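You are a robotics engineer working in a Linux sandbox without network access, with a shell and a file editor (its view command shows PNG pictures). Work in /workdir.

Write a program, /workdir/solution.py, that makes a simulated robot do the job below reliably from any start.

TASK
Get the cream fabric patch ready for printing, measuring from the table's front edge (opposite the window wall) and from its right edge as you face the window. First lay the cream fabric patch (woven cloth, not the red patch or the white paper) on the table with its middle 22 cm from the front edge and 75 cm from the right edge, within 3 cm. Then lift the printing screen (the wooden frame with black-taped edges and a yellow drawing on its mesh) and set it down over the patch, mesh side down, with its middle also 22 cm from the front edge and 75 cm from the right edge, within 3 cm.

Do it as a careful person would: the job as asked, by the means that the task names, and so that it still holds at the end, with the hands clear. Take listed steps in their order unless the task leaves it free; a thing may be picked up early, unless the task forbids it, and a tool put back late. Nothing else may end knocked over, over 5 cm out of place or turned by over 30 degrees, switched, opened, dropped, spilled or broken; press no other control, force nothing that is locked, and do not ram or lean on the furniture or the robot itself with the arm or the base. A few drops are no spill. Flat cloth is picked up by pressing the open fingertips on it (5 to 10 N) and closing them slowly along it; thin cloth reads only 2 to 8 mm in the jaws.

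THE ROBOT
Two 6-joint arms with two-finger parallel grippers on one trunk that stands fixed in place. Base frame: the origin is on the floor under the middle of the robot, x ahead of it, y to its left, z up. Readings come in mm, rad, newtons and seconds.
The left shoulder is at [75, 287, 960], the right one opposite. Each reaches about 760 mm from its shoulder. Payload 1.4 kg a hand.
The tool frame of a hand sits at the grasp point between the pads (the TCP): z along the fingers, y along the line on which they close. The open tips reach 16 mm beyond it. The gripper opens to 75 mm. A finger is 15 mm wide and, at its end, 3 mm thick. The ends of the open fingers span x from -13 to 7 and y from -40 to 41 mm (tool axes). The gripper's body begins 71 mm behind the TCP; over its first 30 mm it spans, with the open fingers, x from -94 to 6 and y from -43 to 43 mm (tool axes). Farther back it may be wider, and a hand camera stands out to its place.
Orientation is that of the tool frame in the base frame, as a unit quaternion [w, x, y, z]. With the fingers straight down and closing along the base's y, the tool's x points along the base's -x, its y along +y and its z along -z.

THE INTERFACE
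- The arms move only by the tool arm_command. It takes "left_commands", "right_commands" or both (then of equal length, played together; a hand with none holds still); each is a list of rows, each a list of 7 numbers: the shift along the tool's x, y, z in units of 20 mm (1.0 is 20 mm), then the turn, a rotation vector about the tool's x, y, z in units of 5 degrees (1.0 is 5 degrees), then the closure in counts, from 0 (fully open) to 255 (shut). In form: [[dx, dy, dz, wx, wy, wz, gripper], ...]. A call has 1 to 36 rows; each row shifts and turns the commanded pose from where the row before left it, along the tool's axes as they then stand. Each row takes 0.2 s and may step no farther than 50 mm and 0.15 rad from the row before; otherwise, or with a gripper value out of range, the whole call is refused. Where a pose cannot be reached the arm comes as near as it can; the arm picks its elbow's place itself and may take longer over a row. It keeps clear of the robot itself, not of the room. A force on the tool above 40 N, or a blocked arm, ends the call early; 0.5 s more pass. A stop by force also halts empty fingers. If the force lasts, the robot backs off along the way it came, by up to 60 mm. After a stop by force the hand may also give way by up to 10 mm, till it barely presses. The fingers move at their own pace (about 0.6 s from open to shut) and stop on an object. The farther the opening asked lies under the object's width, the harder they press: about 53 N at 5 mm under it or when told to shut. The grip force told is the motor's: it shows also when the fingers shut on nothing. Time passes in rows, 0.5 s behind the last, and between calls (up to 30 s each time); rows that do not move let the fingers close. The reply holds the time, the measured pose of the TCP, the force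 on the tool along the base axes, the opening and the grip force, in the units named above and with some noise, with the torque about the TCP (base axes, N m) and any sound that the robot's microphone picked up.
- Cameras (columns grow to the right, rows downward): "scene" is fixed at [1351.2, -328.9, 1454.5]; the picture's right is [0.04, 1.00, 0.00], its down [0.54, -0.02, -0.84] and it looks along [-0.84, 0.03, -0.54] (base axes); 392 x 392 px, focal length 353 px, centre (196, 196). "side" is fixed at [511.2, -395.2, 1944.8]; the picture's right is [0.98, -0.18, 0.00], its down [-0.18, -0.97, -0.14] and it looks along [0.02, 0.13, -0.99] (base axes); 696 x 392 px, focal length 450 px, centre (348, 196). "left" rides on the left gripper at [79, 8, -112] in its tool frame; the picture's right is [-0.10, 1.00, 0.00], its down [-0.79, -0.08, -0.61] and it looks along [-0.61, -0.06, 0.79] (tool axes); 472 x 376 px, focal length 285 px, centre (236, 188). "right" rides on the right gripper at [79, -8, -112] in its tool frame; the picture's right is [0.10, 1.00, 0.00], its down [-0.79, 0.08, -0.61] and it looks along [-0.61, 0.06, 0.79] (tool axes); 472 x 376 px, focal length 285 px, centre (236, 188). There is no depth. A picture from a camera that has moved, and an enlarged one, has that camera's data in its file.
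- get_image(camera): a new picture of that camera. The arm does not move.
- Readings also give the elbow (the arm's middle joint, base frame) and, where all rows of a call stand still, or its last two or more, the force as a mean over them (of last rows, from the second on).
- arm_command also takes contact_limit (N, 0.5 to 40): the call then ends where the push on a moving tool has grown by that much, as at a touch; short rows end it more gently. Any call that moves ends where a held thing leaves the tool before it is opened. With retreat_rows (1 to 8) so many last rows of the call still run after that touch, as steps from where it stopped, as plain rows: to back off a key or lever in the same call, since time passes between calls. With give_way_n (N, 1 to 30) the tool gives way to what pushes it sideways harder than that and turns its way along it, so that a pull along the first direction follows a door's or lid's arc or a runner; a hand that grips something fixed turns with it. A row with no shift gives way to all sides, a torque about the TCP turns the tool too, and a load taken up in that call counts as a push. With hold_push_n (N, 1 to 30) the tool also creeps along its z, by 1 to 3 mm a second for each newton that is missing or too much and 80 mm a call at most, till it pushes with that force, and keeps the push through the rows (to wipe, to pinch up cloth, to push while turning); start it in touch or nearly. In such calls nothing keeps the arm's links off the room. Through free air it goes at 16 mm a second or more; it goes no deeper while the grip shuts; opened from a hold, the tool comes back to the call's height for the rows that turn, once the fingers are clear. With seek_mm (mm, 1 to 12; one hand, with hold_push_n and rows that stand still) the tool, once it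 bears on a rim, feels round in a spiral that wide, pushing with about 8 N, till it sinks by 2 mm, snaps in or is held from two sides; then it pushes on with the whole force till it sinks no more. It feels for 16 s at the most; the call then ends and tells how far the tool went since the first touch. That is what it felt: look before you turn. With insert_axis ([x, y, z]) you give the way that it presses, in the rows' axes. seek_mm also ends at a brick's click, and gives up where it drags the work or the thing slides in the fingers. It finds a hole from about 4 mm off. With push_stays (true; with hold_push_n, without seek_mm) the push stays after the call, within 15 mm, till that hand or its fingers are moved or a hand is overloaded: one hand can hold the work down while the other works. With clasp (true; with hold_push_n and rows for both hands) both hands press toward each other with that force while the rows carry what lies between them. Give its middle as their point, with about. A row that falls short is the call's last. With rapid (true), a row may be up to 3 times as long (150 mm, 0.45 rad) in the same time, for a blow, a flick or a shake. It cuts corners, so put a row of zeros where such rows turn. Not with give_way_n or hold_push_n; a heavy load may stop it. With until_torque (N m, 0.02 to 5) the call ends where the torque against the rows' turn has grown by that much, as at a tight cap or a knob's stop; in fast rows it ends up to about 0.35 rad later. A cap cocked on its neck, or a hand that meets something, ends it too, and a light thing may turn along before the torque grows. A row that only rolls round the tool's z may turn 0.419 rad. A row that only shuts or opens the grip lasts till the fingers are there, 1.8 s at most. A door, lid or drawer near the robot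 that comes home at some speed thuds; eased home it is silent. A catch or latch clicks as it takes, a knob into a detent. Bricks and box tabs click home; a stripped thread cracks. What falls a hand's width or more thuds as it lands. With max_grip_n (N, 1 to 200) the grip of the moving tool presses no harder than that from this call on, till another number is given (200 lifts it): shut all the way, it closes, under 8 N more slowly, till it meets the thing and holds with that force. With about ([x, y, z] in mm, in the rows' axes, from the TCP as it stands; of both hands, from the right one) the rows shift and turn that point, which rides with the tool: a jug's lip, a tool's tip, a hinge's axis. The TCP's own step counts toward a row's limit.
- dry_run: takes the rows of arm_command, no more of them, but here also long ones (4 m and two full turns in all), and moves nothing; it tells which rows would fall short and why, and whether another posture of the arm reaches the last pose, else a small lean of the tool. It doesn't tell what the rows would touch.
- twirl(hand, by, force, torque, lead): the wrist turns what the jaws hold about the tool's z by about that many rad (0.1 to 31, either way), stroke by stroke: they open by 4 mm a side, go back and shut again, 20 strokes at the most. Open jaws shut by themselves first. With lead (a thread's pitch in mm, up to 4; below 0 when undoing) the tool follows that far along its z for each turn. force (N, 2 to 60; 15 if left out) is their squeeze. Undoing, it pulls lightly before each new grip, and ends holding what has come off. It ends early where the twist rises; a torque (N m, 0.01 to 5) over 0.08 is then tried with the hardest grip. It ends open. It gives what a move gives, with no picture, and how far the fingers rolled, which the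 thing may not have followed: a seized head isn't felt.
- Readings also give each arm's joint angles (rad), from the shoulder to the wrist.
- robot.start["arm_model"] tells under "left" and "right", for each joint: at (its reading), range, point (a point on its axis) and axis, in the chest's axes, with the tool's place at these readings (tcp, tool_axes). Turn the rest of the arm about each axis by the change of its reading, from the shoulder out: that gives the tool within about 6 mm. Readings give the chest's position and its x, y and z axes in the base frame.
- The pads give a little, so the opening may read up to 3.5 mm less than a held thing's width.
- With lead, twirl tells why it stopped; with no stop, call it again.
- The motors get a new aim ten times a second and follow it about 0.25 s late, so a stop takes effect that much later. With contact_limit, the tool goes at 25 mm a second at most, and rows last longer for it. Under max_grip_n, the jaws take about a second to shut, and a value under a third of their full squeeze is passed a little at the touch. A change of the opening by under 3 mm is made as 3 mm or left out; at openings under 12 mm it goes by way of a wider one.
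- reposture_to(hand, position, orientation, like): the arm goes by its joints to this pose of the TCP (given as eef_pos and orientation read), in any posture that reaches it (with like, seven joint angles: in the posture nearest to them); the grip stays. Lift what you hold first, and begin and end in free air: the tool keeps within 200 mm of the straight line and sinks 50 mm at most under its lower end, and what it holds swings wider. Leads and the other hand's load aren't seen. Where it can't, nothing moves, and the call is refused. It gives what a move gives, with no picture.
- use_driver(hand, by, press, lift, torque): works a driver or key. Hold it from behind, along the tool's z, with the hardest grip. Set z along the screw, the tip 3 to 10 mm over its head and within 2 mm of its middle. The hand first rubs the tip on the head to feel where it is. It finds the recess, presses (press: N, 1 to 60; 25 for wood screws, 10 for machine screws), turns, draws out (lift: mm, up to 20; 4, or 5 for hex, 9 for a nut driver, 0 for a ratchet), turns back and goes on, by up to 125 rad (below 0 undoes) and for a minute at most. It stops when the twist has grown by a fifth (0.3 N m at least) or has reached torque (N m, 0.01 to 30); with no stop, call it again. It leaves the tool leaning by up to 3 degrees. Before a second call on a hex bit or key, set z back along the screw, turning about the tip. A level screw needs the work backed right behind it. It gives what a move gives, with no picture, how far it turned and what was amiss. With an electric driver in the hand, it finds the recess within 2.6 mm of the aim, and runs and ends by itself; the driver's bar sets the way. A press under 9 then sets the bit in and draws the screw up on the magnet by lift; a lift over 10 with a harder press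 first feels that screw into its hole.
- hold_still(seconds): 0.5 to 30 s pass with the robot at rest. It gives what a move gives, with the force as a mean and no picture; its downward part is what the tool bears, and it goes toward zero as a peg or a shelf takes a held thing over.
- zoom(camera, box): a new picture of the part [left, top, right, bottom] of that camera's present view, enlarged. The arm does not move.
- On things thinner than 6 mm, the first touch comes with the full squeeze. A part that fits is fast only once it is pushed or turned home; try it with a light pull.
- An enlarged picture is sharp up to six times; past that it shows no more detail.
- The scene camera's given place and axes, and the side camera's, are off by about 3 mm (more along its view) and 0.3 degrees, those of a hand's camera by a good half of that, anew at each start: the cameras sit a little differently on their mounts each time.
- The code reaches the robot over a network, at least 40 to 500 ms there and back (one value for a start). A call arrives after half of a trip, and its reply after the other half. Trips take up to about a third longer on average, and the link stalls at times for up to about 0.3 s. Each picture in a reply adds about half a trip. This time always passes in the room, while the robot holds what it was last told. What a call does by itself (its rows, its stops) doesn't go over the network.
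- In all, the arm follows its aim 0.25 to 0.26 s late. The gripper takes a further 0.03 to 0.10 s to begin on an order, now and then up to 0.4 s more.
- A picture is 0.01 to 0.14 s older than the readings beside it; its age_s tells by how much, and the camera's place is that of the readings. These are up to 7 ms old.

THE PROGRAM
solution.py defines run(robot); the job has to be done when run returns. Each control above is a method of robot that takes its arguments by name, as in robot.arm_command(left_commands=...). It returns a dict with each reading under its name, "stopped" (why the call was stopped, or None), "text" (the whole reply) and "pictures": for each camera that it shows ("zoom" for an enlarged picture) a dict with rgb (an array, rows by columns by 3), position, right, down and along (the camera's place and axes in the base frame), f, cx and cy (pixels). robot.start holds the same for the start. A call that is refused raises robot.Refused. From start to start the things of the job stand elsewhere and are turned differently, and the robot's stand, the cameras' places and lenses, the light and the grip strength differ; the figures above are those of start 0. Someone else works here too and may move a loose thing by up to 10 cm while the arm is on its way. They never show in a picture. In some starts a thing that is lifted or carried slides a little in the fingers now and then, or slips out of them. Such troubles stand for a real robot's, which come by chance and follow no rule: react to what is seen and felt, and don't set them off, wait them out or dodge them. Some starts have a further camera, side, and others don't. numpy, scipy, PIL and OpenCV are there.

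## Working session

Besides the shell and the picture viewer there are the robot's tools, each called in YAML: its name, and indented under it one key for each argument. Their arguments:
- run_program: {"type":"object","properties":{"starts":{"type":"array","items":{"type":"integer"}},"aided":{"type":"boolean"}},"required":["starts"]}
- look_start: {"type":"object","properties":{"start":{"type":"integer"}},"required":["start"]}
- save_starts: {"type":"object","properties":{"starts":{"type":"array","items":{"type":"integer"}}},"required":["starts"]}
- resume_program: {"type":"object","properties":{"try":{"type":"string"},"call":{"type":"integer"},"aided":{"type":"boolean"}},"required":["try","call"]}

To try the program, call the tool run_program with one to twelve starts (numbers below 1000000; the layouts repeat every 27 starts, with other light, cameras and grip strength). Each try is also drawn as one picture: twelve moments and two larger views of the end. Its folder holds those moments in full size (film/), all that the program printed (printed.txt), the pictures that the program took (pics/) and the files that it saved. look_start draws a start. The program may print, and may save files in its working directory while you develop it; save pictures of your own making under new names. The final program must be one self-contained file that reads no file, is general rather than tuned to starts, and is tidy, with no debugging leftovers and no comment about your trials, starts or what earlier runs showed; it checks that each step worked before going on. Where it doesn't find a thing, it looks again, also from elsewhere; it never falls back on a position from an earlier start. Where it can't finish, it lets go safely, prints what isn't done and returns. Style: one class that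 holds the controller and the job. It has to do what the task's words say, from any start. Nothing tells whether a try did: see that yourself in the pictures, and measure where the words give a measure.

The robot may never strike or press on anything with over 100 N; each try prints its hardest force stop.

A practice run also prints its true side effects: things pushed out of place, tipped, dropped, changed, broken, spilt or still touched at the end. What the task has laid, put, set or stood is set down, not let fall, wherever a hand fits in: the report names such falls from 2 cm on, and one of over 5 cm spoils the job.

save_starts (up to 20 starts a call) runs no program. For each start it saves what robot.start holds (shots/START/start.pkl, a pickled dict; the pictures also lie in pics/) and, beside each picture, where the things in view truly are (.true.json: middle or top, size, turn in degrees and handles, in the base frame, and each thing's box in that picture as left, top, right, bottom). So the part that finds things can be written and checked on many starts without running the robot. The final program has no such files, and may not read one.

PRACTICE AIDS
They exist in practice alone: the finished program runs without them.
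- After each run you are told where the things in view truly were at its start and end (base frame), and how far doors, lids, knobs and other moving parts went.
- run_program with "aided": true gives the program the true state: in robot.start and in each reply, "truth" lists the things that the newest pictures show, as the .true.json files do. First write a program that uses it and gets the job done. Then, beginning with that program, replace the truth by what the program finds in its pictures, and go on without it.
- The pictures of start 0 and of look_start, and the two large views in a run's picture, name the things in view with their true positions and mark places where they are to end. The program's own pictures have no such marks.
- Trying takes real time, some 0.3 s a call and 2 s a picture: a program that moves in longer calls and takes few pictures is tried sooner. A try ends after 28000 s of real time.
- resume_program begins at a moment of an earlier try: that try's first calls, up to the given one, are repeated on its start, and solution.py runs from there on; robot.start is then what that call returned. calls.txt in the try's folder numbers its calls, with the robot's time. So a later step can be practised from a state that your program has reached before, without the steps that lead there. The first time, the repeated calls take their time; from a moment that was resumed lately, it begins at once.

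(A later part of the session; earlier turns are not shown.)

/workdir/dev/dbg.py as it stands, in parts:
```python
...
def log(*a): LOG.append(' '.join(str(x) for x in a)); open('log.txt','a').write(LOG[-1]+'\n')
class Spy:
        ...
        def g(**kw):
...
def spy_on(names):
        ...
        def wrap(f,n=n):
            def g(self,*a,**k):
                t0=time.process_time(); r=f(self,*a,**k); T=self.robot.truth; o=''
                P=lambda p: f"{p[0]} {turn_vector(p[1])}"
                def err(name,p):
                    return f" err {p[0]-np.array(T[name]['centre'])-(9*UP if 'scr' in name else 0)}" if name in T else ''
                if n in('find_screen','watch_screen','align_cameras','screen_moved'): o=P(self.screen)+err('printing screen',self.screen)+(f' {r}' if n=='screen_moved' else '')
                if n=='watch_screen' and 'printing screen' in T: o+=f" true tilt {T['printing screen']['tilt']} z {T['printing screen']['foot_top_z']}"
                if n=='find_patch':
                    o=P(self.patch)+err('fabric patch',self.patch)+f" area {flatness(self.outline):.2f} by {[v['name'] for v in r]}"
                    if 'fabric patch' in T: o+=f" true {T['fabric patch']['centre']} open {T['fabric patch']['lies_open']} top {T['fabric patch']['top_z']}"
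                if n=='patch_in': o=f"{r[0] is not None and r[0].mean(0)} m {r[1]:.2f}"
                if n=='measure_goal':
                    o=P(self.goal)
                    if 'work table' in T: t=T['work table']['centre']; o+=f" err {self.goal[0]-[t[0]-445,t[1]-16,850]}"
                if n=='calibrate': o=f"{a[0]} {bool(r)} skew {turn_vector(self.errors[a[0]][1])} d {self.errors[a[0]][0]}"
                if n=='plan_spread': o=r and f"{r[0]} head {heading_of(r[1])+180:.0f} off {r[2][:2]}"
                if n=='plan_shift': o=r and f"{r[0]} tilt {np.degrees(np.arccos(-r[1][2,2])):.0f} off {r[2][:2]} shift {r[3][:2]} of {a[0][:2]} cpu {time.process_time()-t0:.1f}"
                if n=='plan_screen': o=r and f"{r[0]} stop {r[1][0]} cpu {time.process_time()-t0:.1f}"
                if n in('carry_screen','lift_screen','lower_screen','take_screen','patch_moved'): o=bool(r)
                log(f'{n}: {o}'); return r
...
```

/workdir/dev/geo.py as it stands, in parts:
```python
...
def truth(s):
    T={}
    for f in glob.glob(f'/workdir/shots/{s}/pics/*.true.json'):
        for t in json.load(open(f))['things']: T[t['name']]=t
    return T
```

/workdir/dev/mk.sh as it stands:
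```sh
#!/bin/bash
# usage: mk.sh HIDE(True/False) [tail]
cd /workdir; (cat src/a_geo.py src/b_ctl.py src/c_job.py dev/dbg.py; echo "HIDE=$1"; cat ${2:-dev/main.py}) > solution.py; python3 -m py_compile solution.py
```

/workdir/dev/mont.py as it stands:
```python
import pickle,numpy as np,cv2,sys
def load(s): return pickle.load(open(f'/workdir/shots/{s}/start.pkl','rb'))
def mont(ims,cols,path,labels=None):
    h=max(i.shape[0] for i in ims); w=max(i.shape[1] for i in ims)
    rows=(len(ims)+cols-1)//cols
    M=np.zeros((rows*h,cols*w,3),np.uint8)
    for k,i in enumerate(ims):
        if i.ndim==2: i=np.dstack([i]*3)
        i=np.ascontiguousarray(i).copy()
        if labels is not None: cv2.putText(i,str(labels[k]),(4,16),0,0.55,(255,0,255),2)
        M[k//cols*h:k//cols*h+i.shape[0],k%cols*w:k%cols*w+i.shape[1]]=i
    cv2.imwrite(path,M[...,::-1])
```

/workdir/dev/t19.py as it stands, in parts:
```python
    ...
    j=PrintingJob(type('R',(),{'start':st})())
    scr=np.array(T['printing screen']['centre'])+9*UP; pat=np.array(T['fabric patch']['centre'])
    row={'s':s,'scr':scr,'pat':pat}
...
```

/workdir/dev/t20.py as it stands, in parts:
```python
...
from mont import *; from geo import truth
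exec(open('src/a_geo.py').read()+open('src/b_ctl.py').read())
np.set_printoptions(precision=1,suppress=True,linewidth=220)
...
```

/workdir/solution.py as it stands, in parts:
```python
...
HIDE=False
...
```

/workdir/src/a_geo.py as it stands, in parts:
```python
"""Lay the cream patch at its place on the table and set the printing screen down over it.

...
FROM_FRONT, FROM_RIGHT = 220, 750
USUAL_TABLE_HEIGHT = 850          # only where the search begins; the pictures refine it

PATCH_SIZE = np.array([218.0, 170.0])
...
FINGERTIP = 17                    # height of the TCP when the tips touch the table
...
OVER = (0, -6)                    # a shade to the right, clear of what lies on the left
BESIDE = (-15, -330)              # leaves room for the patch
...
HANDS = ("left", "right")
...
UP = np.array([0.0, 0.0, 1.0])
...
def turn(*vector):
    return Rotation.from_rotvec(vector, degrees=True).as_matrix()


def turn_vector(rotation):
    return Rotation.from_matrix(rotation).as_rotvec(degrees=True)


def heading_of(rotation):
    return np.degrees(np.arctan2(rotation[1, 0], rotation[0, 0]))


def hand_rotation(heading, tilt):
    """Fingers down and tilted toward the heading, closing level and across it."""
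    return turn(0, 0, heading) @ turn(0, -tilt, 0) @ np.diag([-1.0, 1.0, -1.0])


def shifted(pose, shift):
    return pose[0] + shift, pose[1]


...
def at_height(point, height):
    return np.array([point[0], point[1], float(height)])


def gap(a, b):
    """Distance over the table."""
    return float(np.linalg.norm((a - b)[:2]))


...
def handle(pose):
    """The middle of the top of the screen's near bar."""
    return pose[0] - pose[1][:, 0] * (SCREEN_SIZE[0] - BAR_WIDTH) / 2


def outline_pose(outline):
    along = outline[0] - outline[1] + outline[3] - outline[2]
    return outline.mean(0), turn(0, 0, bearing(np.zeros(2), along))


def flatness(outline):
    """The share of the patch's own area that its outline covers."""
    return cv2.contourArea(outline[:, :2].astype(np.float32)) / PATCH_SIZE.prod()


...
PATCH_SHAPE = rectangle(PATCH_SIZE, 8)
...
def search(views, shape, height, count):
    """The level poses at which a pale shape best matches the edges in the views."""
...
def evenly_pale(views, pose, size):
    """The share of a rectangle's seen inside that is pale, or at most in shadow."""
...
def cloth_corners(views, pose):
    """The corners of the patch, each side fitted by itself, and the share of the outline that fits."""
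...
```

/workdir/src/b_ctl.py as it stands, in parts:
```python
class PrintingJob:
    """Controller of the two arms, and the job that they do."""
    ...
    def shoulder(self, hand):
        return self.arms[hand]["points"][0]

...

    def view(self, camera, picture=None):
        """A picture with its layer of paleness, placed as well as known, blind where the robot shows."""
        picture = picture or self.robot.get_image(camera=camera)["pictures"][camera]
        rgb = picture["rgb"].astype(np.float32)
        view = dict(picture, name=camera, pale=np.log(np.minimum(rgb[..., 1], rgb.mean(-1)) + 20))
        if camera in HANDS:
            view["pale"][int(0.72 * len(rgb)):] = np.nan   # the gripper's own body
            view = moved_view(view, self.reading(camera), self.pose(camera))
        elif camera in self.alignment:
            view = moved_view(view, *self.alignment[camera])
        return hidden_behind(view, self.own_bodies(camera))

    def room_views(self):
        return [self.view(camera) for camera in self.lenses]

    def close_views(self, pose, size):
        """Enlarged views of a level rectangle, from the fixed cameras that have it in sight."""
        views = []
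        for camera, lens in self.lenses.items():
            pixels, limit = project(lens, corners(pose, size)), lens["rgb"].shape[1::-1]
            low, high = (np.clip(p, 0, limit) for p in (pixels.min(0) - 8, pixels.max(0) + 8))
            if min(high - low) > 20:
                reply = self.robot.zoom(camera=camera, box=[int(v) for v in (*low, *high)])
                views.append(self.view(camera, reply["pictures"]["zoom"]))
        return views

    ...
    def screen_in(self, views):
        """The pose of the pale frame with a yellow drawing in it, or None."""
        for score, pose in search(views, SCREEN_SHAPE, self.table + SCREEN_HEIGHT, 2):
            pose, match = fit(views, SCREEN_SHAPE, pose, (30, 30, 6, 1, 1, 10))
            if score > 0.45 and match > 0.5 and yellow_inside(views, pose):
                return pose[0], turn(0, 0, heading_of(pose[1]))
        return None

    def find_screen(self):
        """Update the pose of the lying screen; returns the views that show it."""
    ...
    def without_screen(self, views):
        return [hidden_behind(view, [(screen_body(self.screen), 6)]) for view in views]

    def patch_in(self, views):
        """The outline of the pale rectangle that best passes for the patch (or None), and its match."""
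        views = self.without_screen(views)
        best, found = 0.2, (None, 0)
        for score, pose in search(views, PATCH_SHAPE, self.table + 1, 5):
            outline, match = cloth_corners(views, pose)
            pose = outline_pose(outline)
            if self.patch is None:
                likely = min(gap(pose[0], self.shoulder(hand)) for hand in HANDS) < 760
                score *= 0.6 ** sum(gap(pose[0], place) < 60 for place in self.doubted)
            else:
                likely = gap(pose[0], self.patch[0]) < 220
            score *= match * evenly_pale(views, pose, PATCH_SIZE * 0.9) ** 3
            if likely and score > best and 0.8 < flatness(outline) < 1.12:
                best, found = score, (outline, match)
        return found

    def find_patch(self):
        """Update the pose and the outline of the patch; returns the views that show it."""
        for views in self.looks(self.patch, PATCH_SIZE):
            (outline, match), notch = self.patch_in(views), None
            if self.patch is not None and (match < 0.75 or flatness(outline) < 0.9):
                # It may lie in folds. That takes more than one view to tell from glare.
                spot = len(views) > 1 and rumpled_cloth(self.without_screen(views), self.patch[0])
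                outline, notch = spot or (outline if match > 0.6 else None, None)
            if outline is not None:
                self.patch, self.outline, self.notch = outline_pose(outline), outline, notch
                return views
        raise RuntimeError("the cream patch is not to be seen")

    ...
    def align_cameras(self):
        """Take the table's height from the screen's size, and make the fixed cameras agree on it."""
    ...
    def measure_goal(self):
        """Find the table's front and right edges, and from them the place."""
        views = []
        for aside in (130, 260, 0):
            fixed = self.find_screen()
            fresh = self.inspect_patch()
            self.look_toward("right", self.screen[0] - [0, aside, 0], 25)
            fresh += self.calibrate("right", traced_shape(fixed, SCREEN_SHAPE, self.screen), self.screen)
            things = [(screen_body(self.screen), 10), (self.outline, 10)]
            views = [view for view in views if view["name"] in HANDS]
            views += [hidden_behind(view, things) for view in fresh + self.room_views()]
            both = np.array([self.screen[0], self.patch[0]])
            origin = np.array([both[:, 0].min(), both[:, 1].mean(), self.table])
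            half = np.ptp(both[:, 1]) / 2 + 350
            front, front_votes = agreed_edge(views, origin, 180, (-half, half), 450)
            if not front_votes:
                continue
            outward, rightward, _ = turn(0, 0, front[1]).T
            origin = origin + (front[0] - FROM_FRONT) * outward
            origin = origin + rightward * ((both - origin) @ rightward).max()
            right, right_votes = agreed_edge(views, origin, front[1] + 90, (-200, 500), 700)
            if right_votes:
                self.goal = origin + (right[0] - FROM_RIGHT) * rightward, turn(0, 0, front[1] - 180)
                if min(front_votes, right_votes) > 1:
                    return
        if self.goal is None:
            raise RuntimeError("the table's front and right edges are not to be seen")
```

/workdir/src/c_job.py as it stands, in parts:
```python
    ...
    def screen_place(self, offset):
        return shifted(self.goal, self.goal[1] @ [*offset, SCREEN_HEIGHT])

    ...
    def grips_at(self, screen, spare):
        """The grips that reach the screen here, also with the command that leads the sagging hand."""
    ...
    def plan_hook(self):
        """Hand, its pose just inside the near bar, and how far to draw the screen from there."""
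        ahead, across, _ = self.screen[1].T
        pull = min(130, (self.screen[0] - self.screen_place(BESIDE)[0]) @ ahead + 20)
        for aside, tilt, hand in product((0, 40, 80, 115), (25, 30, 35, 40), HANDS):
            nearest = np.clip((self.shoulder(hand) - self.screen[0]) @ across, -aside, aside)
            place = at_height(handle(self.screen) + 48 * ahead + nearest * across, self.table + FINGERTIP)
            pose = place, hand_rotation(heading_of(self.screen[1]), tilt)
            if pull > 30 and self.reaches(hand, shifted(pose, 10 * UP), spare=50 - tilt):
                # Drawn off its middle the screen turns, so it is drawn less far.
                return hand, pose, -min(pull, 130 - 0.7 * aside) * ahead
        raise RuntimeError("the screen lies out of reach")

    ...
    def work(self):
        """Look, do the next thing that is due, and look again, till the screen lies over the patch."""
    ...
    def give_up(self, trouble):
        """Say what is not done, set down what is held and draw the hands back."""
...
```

```bash
cd /workdir && cat > dev/t21.py <<'E'
# offline replay of the first looks from the recorded libraries
import sys,os,glob,pickle; sys.path.insert(0,'dev')
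from mont import *
exec(open('src/a_geo.py').read()+open('src/b_ctl.py').read())
np.set_printoptions(precision=1,suppress=True,linewidth=220)
class Fake:
    def __init__(s,L,cams):
        s.L=L; s.start=dict(L['start']); s.start['pictures']={k:v for k,v in s.start['pictures'].items() if k in cams}; s.pics=dict(L['start']['pictures']); s.k=0
    def get_image(s,camera): return {'pictures':{camera:s.pics[camera]}}
    def zoom(s,camera,box): return {'pictures':{'zoom':min((z for z in s.L['zoom'] if z[0]==camera),key=lambda z:np.abs(np.array(z[1])-box).sum())[2]}}
for cams in(['scene','side'],['scene']):
  for f in sorted(glob.glob('runs/*/lib.pkl')):
    L=pickle.load(open(f,'rb')); R=Fake(L,cams); j=PrintingJob(R); T=L['truth']
    def look(hand,point,tilt):
        if hand=='left': h,r,p=L['look'][0]; j.readings.update({k:v for k,v in r.items() if k.startswith('left')})
        else: R.k+=1; h,r,p=L['look'][R.k]; j.readings.update(r)
        R.pics.update(p)
    j.look_toward=look; j.rest=lambda hand:None
    try:
        j.find_screen(); j.align_cameras(); j.measure_goal(); p0=j.patch[0]; v=j.close_views(j.patch,PATCH_SIZE+240); o,m=j.patch_in(v)
        t=T['work table']['centre']
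        print(f[9:17],cams[-1],'goal',j.goal[0]-[t[0]-445,t[1]-16,850],'scr',j.screen[0]-T['printing screen']['centre']-9*UP,'patch',p0-T['fabric patch']['centre'],'m %.2f'%m,'rounds',R.k,'doubted',j.doubted)
    except Exception as e: print(f,cams,'FAIL',repr(e),j.doubted)
E
OMP_NUM_THREADS=1 python3 dev/t21.py
```

```text
start135 side goal [-3.4 -1.  -3.7] scr [-0.1  0.6 -0.1] patch [-1.5  0.8 -3.7] m 0.97 rounds 1 doubted []
start146 side goal [-5.6 -1.2  1.3] scr [-3.6 -0.2  0.3] patch [-3.7 -6.2  1.3] m 0.87 rounds 3 doubted []
start200 side goal [ 0.1 -0.2 -1.7] scr [-2.9  2.8 -1.9] patch [-0.9 -0.8 -1.7] m 1.00 rounds 1 doubted []
start201 side goal [-3.3  4.1  1.6] scr [-3.4  6.1  1.9] patch [-1.3  0.4  1.6] m 0.99 rounds 1 doubted []
start202 side goal [-0.5  0.5 -1.6] scr [-2.8  3.5 -1.6] patch [-1.5  0.4 -1.6] m 1.00 rounds 1 doubted []
start203 side goal [-0.3  2.9 -1.6] scr [-1.7  3.9 -1.6] patch [ 1.   2.8 -1.6] m 1.00 rounds 1 doubted []
start204 side goal [ 4.2  6.  -0.2] scr [ 3.5  3.  -0. ] patch [ 1.8 -0.7 -0.2] m 1.00 rounds 1 doubted []
start205 side goal [2.8 5.1 0.2] scr [1.3 5.2 0.1] patch [4.6 1.5 0.2] m 0.99 rounds 1 doubted []
start206 side goal [-2.9  2.8  3.3] scr [-5.6  5.8  2.8] patch [-2.9  1.4  3.3] m 1.00 rounds 1 doubted []
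start207 side goal [-0.   3.2  2.1] scr [-2.3  5.1  2.1] patch [-2.6  3.1  2.1] m 1.00 rounds 1 doubted []
start208 side goal [2.5 4.2 5. ] scr [1.2 6.2 5.1] patch [ 3.5 -4.   5. ] m 0.78 rounds 1 doubted []
start209 side goal [-3.8  4.9 -0.1] scr [-1.1  5.9 -0.1] patch [ 2.2  2.5 -0.1] m 1.00 rounds 1 doubted []
start135 scene goal [-2.1 -3.9  0. ] scr [ 1.5 -3.3  4.4] patch [-1.2 -3.6  0. ] m 1.00 rounds 1 doubted []
start146 scene goal [13.4  9.9  0. ] scr [10.2  5.9 -3.2] patch [12.  -1.8  0. ] m 1.00 rounds 3 doubted []
start200 scene goal [-3.2 16.1 -3.3] scr [-5.2 12.1 -2.7] patch [-3.4  9.4 -3.3] m 1.00 rounds 2 doubted []
start201 scene goal [1.8 9.8 4.7] scr [-4.7  9.8  4.5] patch [-1.2  3.6  4.7] m 1.00 rounds 1 doubted []
start202 scene goal [ 2.1 -1.6 -2.1] scr [-1.1 -0.3 -2.1] patch [ 1.5 -3.5 -2.1] m 1.00 rounds 1 doubted []
start203 scene goal [-6.1  4.3 -3.1] scr [-4.2  6.  -2.5] patch [-1.9  5.5 -3.1] m 1.00 rounds 1 doubted []
start204 scene goal [ 3.1 12.1 -1.8] scr [ 3.7  9.1 -1.2] patch [ 0.7  4.8 -1.8] m 1.00 rounds 1 doubted []
start205 scene goal [ 3.8  7.9 10.5] scr [ 1.7  6.9 10.3] patch [ 4.8  2.2 10.5] m 0.99 rounds 1 doubted []
start206 scene goal [3.1 0.9 6.8] scr [-0.9  3.9  6.1] patch [ 2.1 -1.4  6.8] m 1.00 rounds 1 doubted []
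start207 scene goal [-2.2  4.9  3.1] scr [-5.3  4.8  3.1] patch [-5.1  2.8  3.1] m 1.00 rounds 2 doubted []
start208 scene goal [ 6.7 11.9 13.9] scr [ 2.4 11.9 11.4] patch [ 6.4  5.  13.9] m 1.00 rounds 1 doubted []
start209 scene goal [-2.7  6.  -1.1] scr [-5.3  7.2 -1.1] patch [-0.3  4.3 -1.1] m 1.00 rounds 1 doubted []
```

```bash
cd /workdir && cat > dev/t22.py <<'E'
# margins of the first find on the saved starts
import sys,os,time; sys.path.insert(0,'dev')
from mont import *; from geo import truth
exec(open('src/a_geo.py').read()+open('src/b_ctl.py').read())
np.set_printoptions(precision=2,suppress=True,linewidth=220)
S=sorted(int(x) for x in os.listdir('shots'))[int(sys.argv[1])::int(sys.argv[2])]
class Fake:
    def __init__(s,d): s.start=d
    def get_image(s,camera): return {'pictures':s.start['pictures']}
for cams in(['scene','side'],['scene']):
  E=[]
  for s in S:
    d=load(s); T=truth(s); d['pictures']={k:v for k,v in d['pictures'].items() if k in cams}; j=PrintingJob(Fake(d))
    V=j.room_views(); j.screen=j.screen_in(V)
    if j.screen is None: print(s,cams,'no screen'); continue
    if gap(j.screen[0],np.array(T['printing screen']['centre']))>20: print(s,cams,'screen off',j.screen[0])
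    views=j.without_screen(V); true,false,where=0,0,None
    for score,pose in search(views,PATCH_SHAPE,851,5):
        outline,match=cloth_corners(views,pose); pose=outline_pose(outline)
        score*=match*evenly_pale(views,pose,PATCH_SIZE*.9)**3
        if min(gap(pose[0],j.shoulder(h)) for h in HANDS)<760 and .8<flatness(outline)<1.12:
            if gap(pose[0],np.array(T['fabric patch']['centre']))<25: true=max(true,score)
            elif score>false: false,where=score,pose[0]
    E.append((true,false))
    if false>0.2 or true<0.25: print(s,cams,'true %.2f false %.2f'%(true,false),where)
  print(cams,np.percentile(E,[0,10,50,90,100],axis=0).T)
E
(OMP_NUM_THREADS=1 python3 dev/t22.py 0 2 > /tmp/a.txt &  OMP_NUM_THREADS=1 python3 dev/t22.py 1 2 > /tmp/b.txt; wait); cat /tmp/a.txt /tmp/b.txt
```

```text
24 ['scene', 'side'] true 0.60 false 0.27 [ 170.31 -905.33  851.  ]
34 ['scene', 'side'] true 0.59 false 0.21 [514.65 219.3  851.  ]
46 ['scene', 'side'] true 0.49 false 0.21 [ 324.5  -986.06  851.  ]
48 ['scene', 'side'] true 0.44 false 0.23 [ 307.39 -293.17  851.  ]
75 ['scene', 'side'] true 0.76 false 0.46 [320.71 175.85 851.  ]
115 ['scene', 'side'] true 0.79 false 0.21 [340.99 173.91 851.  ]
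129 ['scene', 'side'] true 0.75 false 0.27 [ 323.6  -181.43  851.  ]
134 ['scene', 'side'] true 0.29 false 0.21 [495.28 796.28 851.  ]
156 ['scene', 'side'] true 0.77 false 0.27 [510.49 167.53 851.  ]
50011 ['scene', 'side'] true 0.79 false 0.30 [315.27  45.93 851.  ]
['scene', 'side'] [[0.29 0.48 0.68 0.79 0.82]
 [0.03 0.04 0.08 0.22 0.46]]
2 ['scene'] true 0.80 false 0.25 [ 194.31 -525.4   851.  ]
8 ['scene'] true 0.72 false 0.21 [ 205.55 -512.08  851.  ]
10 ['scene'] true 0.65 false 0.21 [430.49 258.1  851.  ]
12 ['scene'] true 0.68 false 0.20 [469.34 155.71 851.  ]
16 ['scene'] true 0.72 false 0.31 [ 330.69 -197.42  851.  ]
22 ['scene'] true 0.81 false 0.22 [729.92 285.53 851.  ]
24 ['scene'] true 0.79 false 0.27 [ 170.31 -905.33  851.  ]
28 ['scene'] true 0.70 false 0.29 [ 250.25 -995.56  851.  ]
30 ['scene'] true 0.63 false 0.23 [435.87 256.18 851.  ]
34 ['scene'] true 0.72 false 0.39 [ 344.47 -181.58  851.  ]
38 ['scene'] true 0.67 false 0.37 [ 326.82 -204.52  851.  ]
42 ['scene'] true 0.82 false 0.29 [679.19 289.72 851.  ]
46 ['scene'] true 0.70 false 0.21 [ 324.5  -986.06  851.  ]
60 ['scene'] true 0.72 false 0.25 [ 334.97 -319.1   851.  ]
62 ['scene'] true 0.78 false 0.21 [ 314.49 -317.35  851.  ]
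75 ['scene'] true 0.63 false 0.49 [ 318.36 -164.67  851.  ]
109 ['scene'] true 0.67 false 0.31 [ 313.64 -277.48  851.  ]
115 ['scene'] true 0.68 false 0.41 [ 334.6  -165.61  851.  ]
129 ['scene'] true 0.73 false 0.48 [ 325.23 -189.24  851.  ]
134 ['scene'] true 0.74 false 0.24 [224.97 484.93 851.  ]
142 ['scene'] true 0.68 false 0.24 [ 314.66 -292.63  851.  ]
150 ['scene'] true 0.65 false 0.23 [680.72 260.61 851.  ]
156 ['scene'] true 0.81 false 0.23 [503.81 167.26 851.  ]
1003 ['scene'] true 0.57 false 0.21 [546.33 219.35 851.  ]
1007 ['scene'] true 0.73 false 0.21 [ 323.84 -250.07  851.  ]
1009 ['scene'] true 0.67 false 0.24 [ 571.89 -838.51  851.  ]
50011 ['scene'] true 0.67 false 0.39 [315.27  45.93 851.  ]
['scene'] [[0.47 0.64 0.72 0.8  0.82]
 [0.06 0.14 0.2  0.32 0.49]]
21 ['scene', 'side'] true 0.76 false 0.22 [ 315.49 -249.65  851.  ]
61 ['scene', 'side'] true 0.61 false 0.33 [314.67 -81.66 851.  ]
76 ['scene', 'side'] true 0.69 false 0.24 [457.84 177.51 851.  ]
102 ['scene', 'side'] true 0.78 false 0.33 [314.64 169.74 851.  ]
114 ['scene', 'side'] true 0.74 false 0.42 [ 320.65 -208.64  851.  ]
1000 ['scene', 'side'] true 0.71 false 0.22 [260.08 200.89 851.  ]
1006 ['scene', 'side'] true 0.80 false 0.33 [319.86 114.92 851.  ]
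50010 ['scene', 'side'] true 0.78 false 0.24 [326.51 204.72 851.  ]
['scene', 'side'] [[0.28 0.42 0.69 0.78 0.8 ]
 [0.03 0.04 0.08 0.23 0.42]]
1 ['scene'] true 0.62 false 0.23 [ 306.49 -149.2   851.  ]
3 ['scene'] true 0.75 false 0.21 [ 271.43 -984.    851.  ]
11 ['scene'] true 0.70 false 0.36 [ 345.65 -232.31  851.  ]
21 ['scene'] true 0.67 false 0.34 [ 316.39 -249.74  851.  ]
33 ['scene'] true 0.82 false 0.27 [234.53 814.44 851.  ]
35 ['scene'] true 0.80 false 0.22 [ 211.32 -550.47  851.  ]
41 ['scene'] true 0.72 false 0.25 [ 313.52 -300.6   851.  ]
43 ['scene'] true 0.64 false 0.27 [ 320.01 -172.77  851.  ]
51 ['scene'] true 0.68 false 0.21 [ 339.56 -216.82  851.  ]
55 ['scene'] true 0.66 false 0.23 [339.75 171.29 851.  ]
57 ['scene'] true 0.73 false 0.23 [ 331.11 -187.74  851.  ]
59 ['scene'] true 0.79 false 0.28 [304.56 218.46 851.  ]
61 ['scene'] true 0.72 false 0.45 [314.59 -85.14 851.  ]
65 ['scene'] true 0.47 false 0.35 [ 304.27 -290.66  851.  ]
76 ['scene'] true 0.80 false 0.21 [458.87 178.4  851.  ]
100 ['scene'] true 0.67 false 0.22 [ 317.1  -237.42  851.  ]
102 ['scene'] true 0.75 false 0.52 [314.52 169.75 851.  ]
108 ['scene'] true 0.64 false 0.21 [548.16 164.64 851.  ]
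114 ['scene'] true 0.73 false 0.50 [ 321.59 -208.6   851.  ]
141 ['scene'] true 0.66 false 0.35 [341.15 158.52 851.  ]
149 ['scene'] true 0.73 false 0.22 [ 317.02 -200.88  851.  ]
151 ['scene'] true 0.78 false 0.29 [ 329.4  -365.94  851.  ]
1000 ['scene'] true 0.61 false 0.24 [ 305.3  -136.88  851.  ]
1004 ['scene'] true 0.62 false 0.21 [482.27 205.29 851.  ]
1006 ['scene'] true 0.73 false 0.44 [ 320.74 -238.51  851.  ]
1008 ['scene'] true 0.72 false 0.23 [210.35 488.87 851.  ]
50010 ['scene'] true 0.79 false 0.41 [326.44 204.82 851.  ]
700016 ['scene'] true 0.23 false 0.06 [685.46 464.51 851.  ]
700018 ['scene'] true 0.70 false 0.30 [ 320.   -204.13  851.  ]
['scene'] [[0.23 0.62 0.72 0.79 0.82]
 [0.05 0.12 0.2  0.35 0.52]]
```

```bash
cd /workdir && python3 - <<'E'
p='/workdir/src/b_ctl.py'; s=open(p).read()
old=s[s.index("    def patch_in(self, views):"):s.index("    def find_patch(self):")]
new='''    def likelihood(self, place):
        """How well a place suits the patch: on the table, and near where it was or within reach."""
        if self.goal and (place - self.goal[0]) @ self.goal[1][:, 0] < 30 - FROM_FRONT:
            return 0
        if self.patch:
            return gap(place, self.patch[0]) < 220
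        within_reach = min(gap(place, self.shoulder(hand)) for hand in HANDS) < 760
        return within_reach * 0.6 ** sum(gap(place, spot) < 100 for spot in self.doubted)

    def patch_in(self, views):
        """The outline of the pale rectangle that best passes for the patch (or None), and its match."""
        views = self.without_screen(views)
        best, found = 0.2, (None, 0)
        for score, pose in search(views, PATCH_SHAPE, self.table + 1, 5):
            outline, match = cloth_corners(views, pose)
            pose = outline_pose(outline)
            score *= match * evenly_pale(views, pose, PATCH_SIZE * 0.9) ** 3 * self.likelihood(pose[0])
            if score > best and 0.8 < flatness(outline) < 1.12:
                best, found = score, (outline, match)
        return found

'''
s=s.replace(old,new)
s=s.replace('''    def view(self, camera, picture=None):''','''    def view(self, camera, picture=None):''')
open(p,'w').write(s)
E
grep -n "self.view(" src/*.py | cut -c1-140
cat > dev/p4.py <<'E'
# forced rare paths, chosen by the layout
def run(robot):
    import traceback
    spy=Spy(robot,HIDE); j=spy.job=PrintingJob(spy)
    c=tuple(int(v) for v in spy.truth['printing screen']['centre'][:2])
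    mode={(618,-456):'giveup_screen',(493,-386):'giveup_patch',(622,-327):'left',(540,-408):'left',(709,-379):'hook80',(682,-440):'hook115',(565,-395):'decoy',(630,-456):'decoy'}[c]; log('MODE',mode)
    if mode=='giveup_screen':
        def boom(*a): raise RuntimeError('test')
        j.lower_screen=boom
    if mode=='giveup_patch':
        n=[0]; hc=j.holds_cloth
        def holds(h):
            n[0]+=1
            if n[0]==2: raise RuntimeError('test')
            return hc(h)
        j.holds_cloth=holds
    if mode=='left':
        ga=j.grips_at
        j.grips_at=lambda s,spare:[g for g in ga(s,spare) if g[0]=='left' or s[0][1]<j.goal[0][1]-50]
    if mode.startswith('hook'):
        first=[1]; ps=j.plan_screen; aside=int(mode[4:]); ph=j.plan_hook
        def plan_screen(t):
            return None if first else ps(t)
        def plan_hook():
            h,pose,shift=ph()
            if first:
                first.clear(); ahead,across,_=j.screen[1].T
                mid=handle(j.screen)+48*ahead
                pose=at_height(mid+aside*across,pose[0][2]),pose[1]; shift=-min(np.linalg.norm(shift),130-.7*aside)*ahead
            log('HOOK',h,pose[0],shift); return h,pose,shift
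        j.plan_screen=plan_screen; j.plan_hook=plan_hook
    if mode=='decoy':
        first=[1]; fp=j.find_patch
        def find_patch():
            r=fp()
            if first:
                first.clear(); d=np.array([250,702,0.] if c[0]==565 else [300,-200,0.])-at_height(j.patch[0],0); j.patch=shifted(j.patch,d); j.outline=j.outline+d
            return r
        j.find_patch=find_patch
    try: j.work()
    except Exception as e: log('FAILED',traceback.format_exc()); j.give_up(e)
    log('END',j.readings['clock'])
E
dev/mk.sh False dev/p4.py
```

```text
src/b_ctl.py:238:        return [self.view(camera) for camera in self.lenses]
src/b_ctl.py:248:                views.append(self.view(camera, reply["pictures"]["zoom"]))
src/b_ctl.py:269:            yield views + [self.view(hand)]
src/b_ctl.py:273:            view, tcp = self.view(hand), self.pose(hand)[0]
src/b_ctl.py:284:        view, tcp = moved_view(self.view(hand), self.pose(hand), reading), reading[0]
src/c_job.py:201:        seen, match = fit([self.view(hand)], SCREEN_SHAPE, self.screen, (10, 5, 5, 2, 2, 4),
```

run_program:
  starts: [216,217,218,223,238,222,234,239]
  aided: true

```text
start 216: the program ran to its end; ended at 134 s after 90 calls; force stops 0; side effects: none; picture: runs/035_start216/film.png
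truly, at the start (base frame, mm): fabric patch middle [501.0, 171.0, 851.0], its own corners [[387.0, 90.0, 851.0], [605.0, 79.0, 851.0], [614.0, 249.0, 851.0], [396.0, 259.0, 851.0]], 100% lying open; work table middle [1015.0, 4.0, 425.0], turned -90.0 degrees; printing screen middle [618.0, -456.0, 859.0], turned -90.0 degrees
truly, at the end (base frame, mm): fabric patch middle [567.0, -12.0, 850.0], its own corners [[446.0, -75.0, 850.0], [655.0, -116.0, 850.0], [688.0, 50.0, 850.0], [476.0, 91.0, 851.0]], 100% lying open; work table middle [1015.0, 4.0, 425.0], turned -90.0 degrees; printing screen middle [569.0, -25.0, 860.0], turned -90.0 degrees
Not finished (test): the screen does not lie over the patch.

start 217: the program ran to its end; ended at 53 s after 34 calls; force stops 0; side effects: none; picture: runs/035_start217/film.png
truly, at the start (base frame, mm): fabric patch middle [501.0, 171.0, 851.0], its own corners [[387.0, 90.0, 851.0], [605.0, 79.0, 851.0], [614.0, 249.0, 851.0], [396.0, 259.0, 851.0]], 100% lying open; work table middle [1015.0, 4.0, 425.0], turned -90.0 degrees; printing screen middle [493.0, -386.0, 859.0], turned -90.0 degrees
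truly, at the end (base frame, mm): fabric patch middle [502.0, 157.0, 851.0], its own corners [[391.0, 76.0, 851.0], [602.0, 66.0, 851.0], [614.0, 235.0, 851.0], [398.0, 244.0, 851.0]], 100% lying open; work table middle [1015.0, 4.0, 425.0], turned -90.0 degrees; printing screen middle [493.0, -386.0, 859.0], turned -90.0 degrees
Not finished (test): the patch is not laid at its place, and the screen does not lie over the patch.

start 218: the program ran to its end; ended at 208 s after 167 calls; force stops 0; side effects: none; picture: runs/035_start218/film.png
truly, at the start (base frame, mm): fabric patch middle [451.0, 221.0, 851.0], its own corners [[337.0, 140.0, 851.0], [555.0, 129.0, 851.0], [564.0, 299.0, 851.0], [346.0, 309.0, 851.0]], 100% lying open; work table middle [965.0, 54.0, 425.0], turned -90.0 degrees; printing screen middle [622.0, -327.0, 859.0], turned -90.0 degrees; long tape strip middle [639.0, 385.0, 857.0], its own corners [[609.0, 523.0, 860.0], [622.0, 249.0, 883.0], [669.0, 249.0, 874.0], [657.0, 524.0, 864.0]], 100% lying open
truly, at the end (base frame, mm): fabric patch middle [521.0, 42.0, 850.0], its own corners [[397.0, -20.0, 850.0], [607.0, -63.0, 850.0], [643.0, 102.0, 850.0], [431.0, 146.0, 851.0]], 100% lying open; work table middle [965.0, 54.0, 425.0], turned -90.0 degrees; printing screen middle [529.0, 30.0, 860.0], turned -90.0 degrees; long tape strip middle [639.0, 385.0, 858.0], its own corners [[609.0, 523.0, 860.0], [623.0, 251.0, 888.0], [669.0, 250.0, 876.0], [657.0, 524.0, 864.0]], 100% lying open

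start 223: the program ran to its end; ended at 130 s after 89 calls; force stops 0; side effects: none; picture: runs/035_start223/film.png
truly, at the start (base frame, mm): fabric patch middle [551.0, 221.0, 851.0], its own corners [[437.0, 140.0, 851.0], [655.0, 129.0, 851.0], [664.0, 299.0, 851.0], [446.0, 309.0, 851.0]], 100% lying open; work table middle [1065.0, 54.0, 425.0], turned -90.0 degrees; printing screen middle [540.0, -408.0, 859.0], turned -90.0 degrees
truly, at the end (base frame, mm): fabric patch middle [619.0, 39.0, 852.0], its own corners [[553.0, -62.0, 851.0], [752.0, 12.0, 851.0], [675.0, 164.0, 851.0], [491.0, 63.0, 851.0]], 98% lying open; work table middle [1065.0, 54.0, 425.0], turned -90.0 degrees; printing screen middle [540.0, -408.0, 859.0], turned -90.0 degrees
Not finished (the screen lies out of reach): the screen does not lie over the patch.

start 238: the program ran to its end; ended at 191 s after 140 calls; force stops 0; side effects: none; picture: runs/035_start238/film.png
truly, at the start (base frame, mm): fabric patch middle [501.0, 171.0, 851.0], its own corners [[387.0, 90.0, 851.0], [605.0, 79.0, 851.0], [614.0, 249.0, 851.0], [396.0, 259.0, 851.0]], 100% lying open; work table middle [1015.0, 4.0, 425.0], turned -90.0 degrees; printing screen middle [709.0, -379.0, 859.0], turned -90.0 degrees
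truly, at the end (base frame, mm): fabric patch middle [565.0, -8.0, 850.0], its own corners [[456.0, -93.0, 850.0], [667.0, -95.0, 850.0], [675.0, 74.0, 850.0], [459.0, 75.0, 850.0]], 100% lying open; work table middle [1015.0, 4.0, 425.0], turned -90.0 degrees; printing screen middle [568.0, -16.0, 860.0], turned -90.0 degrees

start 222: the program ran to its end; ended at 276 s after 166 calls; force stops 0; side effects: none; picture: runs/035_start222/film.png
truly, at the start (base frame, mm): fabric patch middle [551.0, 121.0, 851.0], its own corners [[437.0, 40.0, 851.0], [655.0, 29.0, 851.0], [664.0, 199.0, 851.0], [446.0, 209.0, 851.0]], 100% lying open; work table middle [1065.0, -46.0, 425.0], turned -90.0 degrees; printing screen middle [682.0, -440.0, 859.0], turned -90.0 degrees
truly, at the end (base frame, mm): fabric patch middle [617.0, -60.0, 850.0], its own corners [[519.0, -157.0, 850.0], [731.0, -134.0, 850.0], [714.0, 35.0, 850.0], [500.0, 10.0, 850.0]], 100% lying open; work table middle [1065.0, -46.0, 425.0], turned -90.0 degrees; printing screen middle [626.0, -68.0, 860.0], turned -90.0 degrees

start 234: the program ran to its end; ended at 128 s after 108 calls; force stops 0; side effects: none; picture: runs/035_start234/film.png
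truly, at the start (base frame, mm): fabric patch middle [501.0, 171.0, 851.0], its own corners [[387.0, 90.0, 851.0], [605.0, 79.0, 851.0], [614.0, 249.0, 851.0], [396.0, 259.0, 851.0]], 100% lying open; work table middle [1015.0, 4.0, 425.0], turned -90.0 degrees; printing screen middle [565.0, -395.0, 859.0], turned -90.0 degrees
truly, at the end (base frame, mm): fabric patch middle [570.0, -4.0, 850.0], its own corners [[460.0, -87.0, 850.0], [674.0, -93.0, 850.0], [680.0, 76.0, 850.0], [464.0, 82.0, 850.0]], 100% lying open; work table middle [1015.0, 4.0, 425.0], turned -90.0 degrees; printing screen middle [576.0, -12.0, 860.0], turned -90.0 degrees

start 239: the program ran to its end; ended at 200 s after 124 calls; force stops 0; side effects: none; picture: runs/035_start239/film.png
truly, at the start (base frame, mm): fabric patch middle [501.0, 171.0, 851.0], its own corners [[387.0, 90.0, 851.0], [605.0, 79.0, 851.0], [614.0, 249.0, 851.0], [396.0, 259.0, 851.0]], 100% lying open; work table middle [1015.0, 4.0, 425.0], turned -90.0 degrees; printing screen middle [630.0, -456.0, 859.0], turned -90.0 degrees
truly, at the end (base frame, mm): fabric patch middle [571.0, -6.0, 850.0], its own corners [[473.0, -96.0, 850.0], [684.0, -83.0, 850.0], [671.0, 86.0, 850.0], [456.0, 67.0, 850.0]], 100% lying open; work table middle [1015.0, 4.0, 425.0], turned -90.0 degrees; printing screen middle [564.0, -18.0, 860.0], turned -90.0 degrees
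```

```bash
cd /workdir && python3 dev/sum.py 035; grep -H "MODE\|HOOK" runs/035*/log.txt | cut -c10-; grep -v "^  #\|edge\|patch_in" runs/035_start223/log.txt | cut -c1-190 | tail -32
```

```text
start216 goalerr [-3.5 1.8 0.4] Cl35 Sl35 (right,90,10) !FAILEDTraceback(m foot 0,25,35,31,34
start217 goalerr [-0.1 5.6 1.5] !FAILEDTraceback(m foot 
start218 goalerr [-0.5 3.3 4.2] Cl25 Sl20 (right,90,10) STOP#82settle !lift_screen:False (right,90,10) set (left,-90,10) set foot 0,0,24,43,33,28,13,0,0,23,40,26,19,1
start222 goalerr [ 3.7 -3.5 1.2] Cl35 Sr35 DRAW (right,-90,20) set (right,90,15) set foot 0,27,40,37,22,0,0,24,45,23,32,30,11,0
start223 goalerr [ 2.7 -4.3 0.6] Cl35 Sl35 SPREAD Sl35 !FAILEDTraceback(m foot 
start234 nocal goalerr [1.1 5.2 1.2] Cl35 Sr35 (right,90,10) set foot 0,25,40,33,30,30,9,0
start238 goalerr [-4.8 6.9 -1.5] Cl35 Sr30 DRAW (right,90,10) STOP#87settle !lift_screen:False (right,90,10) set foot 0,0,24,39,38,32,29,10,0
start239 nocal goalerr [-2.5 2. -1.3] Cl35 SPREAD Sl35 (right,90,10) set foot 0,22,36,32,35,26,11,0
start216/log.txt:MODE giveup_screen
start217/log.txt:MODE giveup_patch
start218/log.txt:MODE left
start222/log.txt:MODE hook115
start222/log.txt:HOOK right [ 589.4 -327.6  868.2] [-49.5  -0.1  -0. ]
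start223/log.txt:MODE left
start234/log.txt:MODE decoy
start238/log.txt:MODE hook80
start238/log.txt:HOOK right [ 612.9 -291.3  865.5] [-74.   -0.2  -0. ]
start239/log.txt:MODE decoy
slide_patch: 
find_screen: [ 538.7 -410.4  868.6] [ 0.  0. -0.] err [-1.3 -2.4  0.6]
find_patch: [626.6  61.4 851.6] [ 0.   0.  13.5] err [ 4.6 -0.6 -0.4] area 0.86 by ['scene', 'side'] true [622.0, 62.0, 852.0] open 0.96 top 866.0
plan_spread: left head 327 off [-52.3  33.8]
find_patch: [627.   61.2 851.6] [ 0.  0. 14.] err [ 5.  -0.8 -0.4] area 0.87 by ['scene', 'side'] true [622.0, 62.0, 852.0] open 0.96 top 866.0
patch_moved: False
spread_patch: 
find_screen: [ 538.7 -410.4  868.6] [ 0.  0. -0.] err [-1.3 -2.4  0.6]
find_patch: [632.2  55.8 851.6] [ 0.   0.  15.9] err [ 6.2 -0.2 -0.4] area 0.85 by ['scene', 'side'] true [626.0, 56.0, 852.0] open 0.95 top 866.0
plan_spread: None
plan_shift: left tilt 35 off [-54.2  25.7] shift [ -9.5 -22.1] of [ -9.5 -22.1] cpu 0.1
find_patch: [631.9  55.9 851.6] [ 0.   0.  14.6] err [ 5.9 -0.1 -0.4] area 0.84 by ['scene', 'side'] true [626.0, 56.0, 852.0] open 0.95 top 866.0
patch_moved: False
slide_patch: 
find_screen: [ 538.7 -410.4  868.6] [ 0.  0. -0.] err [-1.3 -2.4  0.6]
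find_patch: [619.3  36.7 851.6] [ 0.   0.  26.3] err [ 0.3 -2.3 -0.4] area 0.91 by ['scene', 'side'] true [619.0, 39.0, 852.0] open 0.98 top 865.0
plan_screen: None
FAILED Traceback (most recent call last):
  File "solution.py", line 1329, in run
    try: j.work()
         ~~~~~~^^
  File "solution.py", line 1191, in work
    self.advance_screen(target if self.patch_laid else self.screen_place(BESIDE))
    ~~~~~~~~~~~~~~~~~~~^^^^^^^^^^^^^^^^^^^^^^^^^^^^^^^^^^^^^^^^^^^^^^^^^^^^^^^^^^
  File "solution.py", line 1155, in advance_screen
    self.draw_screen_near(*self.plan_hook())
                           ~~~~~~~~~~~~~~^^
  File "solution.py", line 1041, in plan_hook
    raise RuntimeError("the screen lies out of reach")
RuntimeError: the screen lies out of reach

END 129.6
```

```bash
cd /workdir && cat > dev/t23.py <<'E'
# how often no grip reaches the target, with the hand errors and goal errors that were seen
import sys,os,re,glob; sys.path.insert(0,'dev')
from mont import *; from geo import truth
exec(open('src/a_geo.py').read()+open('src/b_ctl.py').read()+open('src/c_job.py').read())
np.set_printoptions(precision=1,suppress=True,linewidth=220)
E={'left':[],'right':[]}
for f in glob.glob('runs/0[23]*/log.txt'):
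    for m in re.finditer(r'calibrate: (\w+) True skew \[(.*?)\] d \[(.*?)\]',open(f).read()):
        E[m[1]].append((np.array(m[3].split(),float),turn(*np.array(m[2].split(),float))))
for h in E: print(h,len(E[h]),'d sd',np.std([e[0] for e in E[h]],0),'max',np.abs([e[0] for e in E[h]]).max(0),'skew mean',np.mean([turn_vector(e[1]) for e in E[h]],0),'sd',np.std([turn_vector(e[1]) for e in E[h]],0))
rng=np.random.default_rng(0)
for s in map(int,sys.argv[1:]):
    d=load(s); T=truth(s); j=PrintingJob(type('R',(),{'start':d})()); t=T['work table']['centre']
    from collections import Counter; C=Counter()
    for k in range(40):
        j.errors={h:E[h][rng.integers(len(E[h]))] for h in HANDS}
        j.goal=np.array([t[0]-445,t[1]-16,850.])+j.errors['right'][0]*.5+rng.normal(0,3,3),turn(0,0,rng.normal(0,.4))
        j.screen=j.screen_place(BESIDE); j.patch_laid=True
        a=j.grips_at(j.screen_place(OVER),20); b=a or j.grips_at(j.screen_place(OVER),10)
        C[(20 if a else 10,b[0]) if b else None]+=1
    print(s,t,dict(C))
E
(OMP_NUM_THREADS=1 python3 dev/t23.py 7 4 > /tmp/a.txt &  OMP_NUM_THREADS=1 python3 dev/t23.py 21 6 > /tmp/b.txt; wait); cat /tmp/a.txt; tail -2 /tmp/b.txt
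```

```text
left 231 d sd [3.9 5.1 4.6] max [14.4 16.2 12.6] skew mean [-0.3 -0.2  0.1] sd [2.2 2.9 2.2]
right 154 d sd [5.  5.9 6. ] max [17.1 15.8 18.3] skew mean [-0.8  0.9  0. ] sd [1.7 2.9 2. ]
7 [1065.0, 54.0, 425.0] {(20, ('right', 90, 30)): 12, (20, ('left', -90, 20)): 4, (20, ('right', 90, 35)): 8, (20, ('right', 90, 25)): 12, (20, ('left', -90, 30)): 3, (20, ('left', -90, 10)): 1}
4 [1015.0, 54.0, 425.0] {(20, ('right', 90, 10)): 5, (20, ('right', 90, 20)): 19, (20, ('right', 90, 15)): 11, (20, ('right', 90, 25)): 4, (20, ('right', 90, 30)): 1}
21 [1065.0, 4.0, 425.0] {(20, ('right', 90, 20)): 9, (20, ('right', 90, 30)): 6, (20, ('right', 90, 25)): 8, (20, ('right', 90, 15)): 15, (20, ('right', 90, 35)): 2}
6 [1065.0, -46.0, 425.0] {(20, ('right', 90, 10)): 16, (20, ('right', 90, 15)): 15, (20, ('right', 90, 20)): 7, (20, ('right', 90, 25)): 1, (20, ('right', 90, 30)): 1}
```

```bash
cd /workdir && cat > dev/t24.py <<'E'
# whole chains of screen plans, with the hand errors and goal errors that were seen
import sys,os,re,glob; sys.path.insert(0,'dev')
from mont import *; from geo import truth
from collections import Counter
exec(open('src/a_geo.py').read()+open('src/b_ctl.py').read()+open('src/c_job.py').read())
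np.set_printoptions(precision=1,suppress=True,linewidth=220)
E={'left':[],'right':[]}
for f in sorted(glob.glob('runs/0[23]*/log.txt')):
    for m in re.finditer(r'calibrate: (\w+) True skew \[(.*?)\] d \[(.*?)\]',open(f).read()):
        E[m[1]].append((np.array(m[3].split(),float),turn(*np.array(m[2].split(),float))))
rng=np.random.default_rng(0)
for s in map(int,sys.argv[2:]):
    d=load(s); T=truth(s); j=PrintingJob(type('R',(),{'start':d})()); t=T['work table']['centre']; C=Counter()
    for k in range(int(sys.argv[1])):
        j.errors={h:E[h][rng.integers(len(E[h]))] for h in HANDS}
        off=j.errors['right'][0]*.5
        j.goal=np.array([t[0]-445,t[1]-16,850.])+off+rng.normal(0,3,3),turn(0,0,rng.normal(0,.4))
        j.screen=np.array(T['printing screen']['centre'])+9*UP+off,np.eye(3); j.patch_laid=True; target=j.screen_place(OVER); o=[]
        while gap(j.screen[0],target[0])>12 and len(o)<6:
            p=j.plan_screen(target)
            if p: o.append(p[0][0][0]+str(p[0][1])); j.screen=shifted(p[1],rng.normal(0,3,3)*[1,1,0])
            else:
                try: h=j.plan_hook(); o.append('draw'); j.screen=shifted(j.screen,.9*h[2])
                except RuntimeError: o.append('FAIL'); break
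        C[' '.join(o)]+=1
    print(s,t,dict(C))
E
(OMP_NUM_THREADS=1 python3 dev/t24.py 150 7 > /tmp/a.txt &  OMP_NUM_THREADS=1 python3 dev/t24.py 40 21 6 22 26 20 12 > /tmp/b.txt; wait); cat /tmp/a.txt /tmp/b.txt
```

```text
7 [1065.0, 54.0, 425.0] {'r90 r90': 117, 'r90 l-90': 12, 'r90': 20, 'r90 r90 l-90': 1}
21 [1065.0, 4.0, 425.0] {'r90 r90': 32, 'r90': 8}
6 [1065.0, -46.0, 425.0] {'r90 r90': 8, 'r90': 2, 'r-90 r90': 23, 'draw r90': 2, 'draw r90 r90': 5}
22 [1015.0, 4.0, 425.0] {'draw r90': 34, 'r-90 r90': 4, 'draw r90 r90': 1, 'r90': 1}
26 [1015.0, -46.0, 425.0] {'r-90 r90': 25, 'r90': 15}
20 [1015.0, -46.0, 425.0] {'r-90 r90': 29, 'r-90': 3, 'r90': 7, 'r90 r90': 1}
12 [1015.0, -46.0, 425.0] {'r90': 27, 'r-90 r90': 13}
```

```bash
cd /workdir && python3 - <<'E'
p='/workdir/src/b_ctl.py'; s=open(p).read()
s=s.replace('''        views = []
        for aside in (130, 260, 0):''','''        views, goal = [], None
        for aside in (130, 260, 0):''')
s=s.replace('''                self.goal = origin + (right[0] - FROM_RIGHT) * rightward, turn(0, 0, front[1] - 180)
                if min(front_votes, right_votes) > 1:
                    return
        if self.goal is None:
            raise RuntimeError("the table's front and right edges are not to be seen")
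''','''                goal = origin + (right[0] - FROM_RIGHT) * rightward, turn(0, 0, front[1] - 180)
                if min(front_votes, right_votes) > 1:
                    break
        if goal is None:
            raise RuntimeError("the table's front and right edges are not to be seen")
        self.goal = goal
''')
open(p,'w').write(s)
p='/workdir/src/c_job.py'; s=open(p).read()
s=s.replace("""            place = at_height(handle(self.screen) + 48 * ahead + nearest * across, self.table + FINGERTIP)
            pose = place, hand_rotation(heading_of(self.screen[1]), tilt)
""","""            place = inside + nearest * across
            pose = place, hand_rotation(heading_of(self.screen[1]), tilt)
""").replace("""        ahead, across, _ = self.screen[1].T
        pull =""","""        ahead, across, _ = self.screen[1].T
        inside = at_height(handle(self.screen) + 48 * ahead, self.table + FINGERTIP)
        pull =""").replace("""            place = inside + nearest * across
            pose = place, hand_rotation(heading_of(self.screen[1]), tilt)
""","""            pose = inside + nearest * across, hand_rotation(heading_of(self.screen[1]), tilt)
""")
open(p,'w').write(s)
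E
cat src/a_geo.py src/b_ctl.py src/c_job.py > solution.py && python3 -m py_compile solution.py && awk 'length>105' solution.py; grep -n -i "open(\|truth\|debug\|start [0-9]\|trial" solution.py; sed -n '/def plan_hook/,/out of reach/p' solution.py; sed -n '/def measure_goal/,/def reaches_cloth/p' solution.py; OMP_NUM_THREADS=1 python3 dev/t21.py | head -4; OMP_NUM_THREADS=1 python3 dev/t24.py 5 22
```

```text
    def plan_hook(self):
        """Hand, its pose just inside the near bar, and how far to draw the screen from there."""
        ahead, across, _ = self.screen[1].T
        inside = at_height(handle(self.screen) + 48 * ahead, self.table + FINGERTIP)
        pull = min(130, (self.screen[0] - self.screen_place(BESIDE)[0]) @ ahead + 20)
        for aside, tilt, hand in product((0, 40, 80, 115), (25, 30, 35, 40), HANDS):
            nearest = np.clip((self.shoulder(hand) - self.screen[0]) @ across, -aside, aside)
            pose = inside + nearest * across, hand_rotation(heading_of(self.screen[1]), tilt)
            if pull > 30 and self.reaches(hand, shifted(pose, 10 * UP), spare=50 - tilt):
                # Drawn off its middle the screen turns, so it is drawn less far.
                return hand, pose, -min(pull, 130 - 0.7 * aside) * ahead
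        raise RuntimeError("the screen lies out of reach")
    def measure_goal(self):
        """Find the table's front and right edges, and from them the place."""
        views, goal = [], None
        for aside in (130, 260, 0):
            fixed = self.find_screen()
            fresh = self.inspect_patch()
            self.look_toward("right", self.screen[0] - [0, aside, 0], 25)
            fresh += self.calibrate("right", traced_shape(fixed, SCREEN_SHAPE, self.screen), self.screen)
            things = [(screen_body(self.screen), 10), (self.outline, 10)]
            views = [view for view in views if view["name"] in HANDS]
            views += [hidden_behind(view, things) for view in fresh + self.room_views()]
            both = np.array([self.screen[0], self.patch[0]])
            origin = np.array([both[:, 0].min(), both[:, 1].mean(), self.table])
            half = np.ptp(both[:, 1]) / 2 + 350
            front, front_votes = agreed_edge(views, origin, 180, (-half, half), 450)
            if not front_votes:
                continue
            outward, rightward, _ = turn(0, 0, front[1]).T
            origin = origin + (front[0] - FROM_FRONT) * outward
            origin = origin + rightward * ((both - origin) @ rightward).max()
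            right, right_votes = agreed_edge(views, origin, front[1] + 90, (-200, 500), 700)
            if right_votes:
                goal = origin + (right[0] - FROM_RIGHT) * rightward, turn(0, 0, front[1] - 180)
                if min(front_votes, right_votes) > 1:
                    break
        if goal is None:
            raise RuntimeError("the table's front and right edges are not to be seen")
        self.goal = goal


    # ------------------------------------------------------------ the patch

    def reaches_cloth(self, hand, rotation, *places):
start135 side goal [-3.4 -1.  -3.7] scr [-0.1  0.6 -0.1] patch [-1.5  0.8 -3.7] m 0.97 rounds 1 doubted []
start146 side goal [-5.6 -1.2  1.3] scr [-3.6 -0.2  0.3] patch [-3.7 -6.2  1.3] m 0.87 rounds 3 doubted []
start200 side goal [ 0.1 -0.2 -1.7] scr [-2.9  2.8 -1.9] patch [-0.9 -0.8 -1.7] m 1.00 rounds 1 doubted []
start201 side goal [-3.3  4.1  1.6] scr [-3.4  6.1  1.9] patch [-1.3  0.4  1.6] m 0.99 rounds 1 doubted []
22 [1015.0, 4.0, 425.0] {'draw r90': 4, 'draw r90 r90': 1}
```

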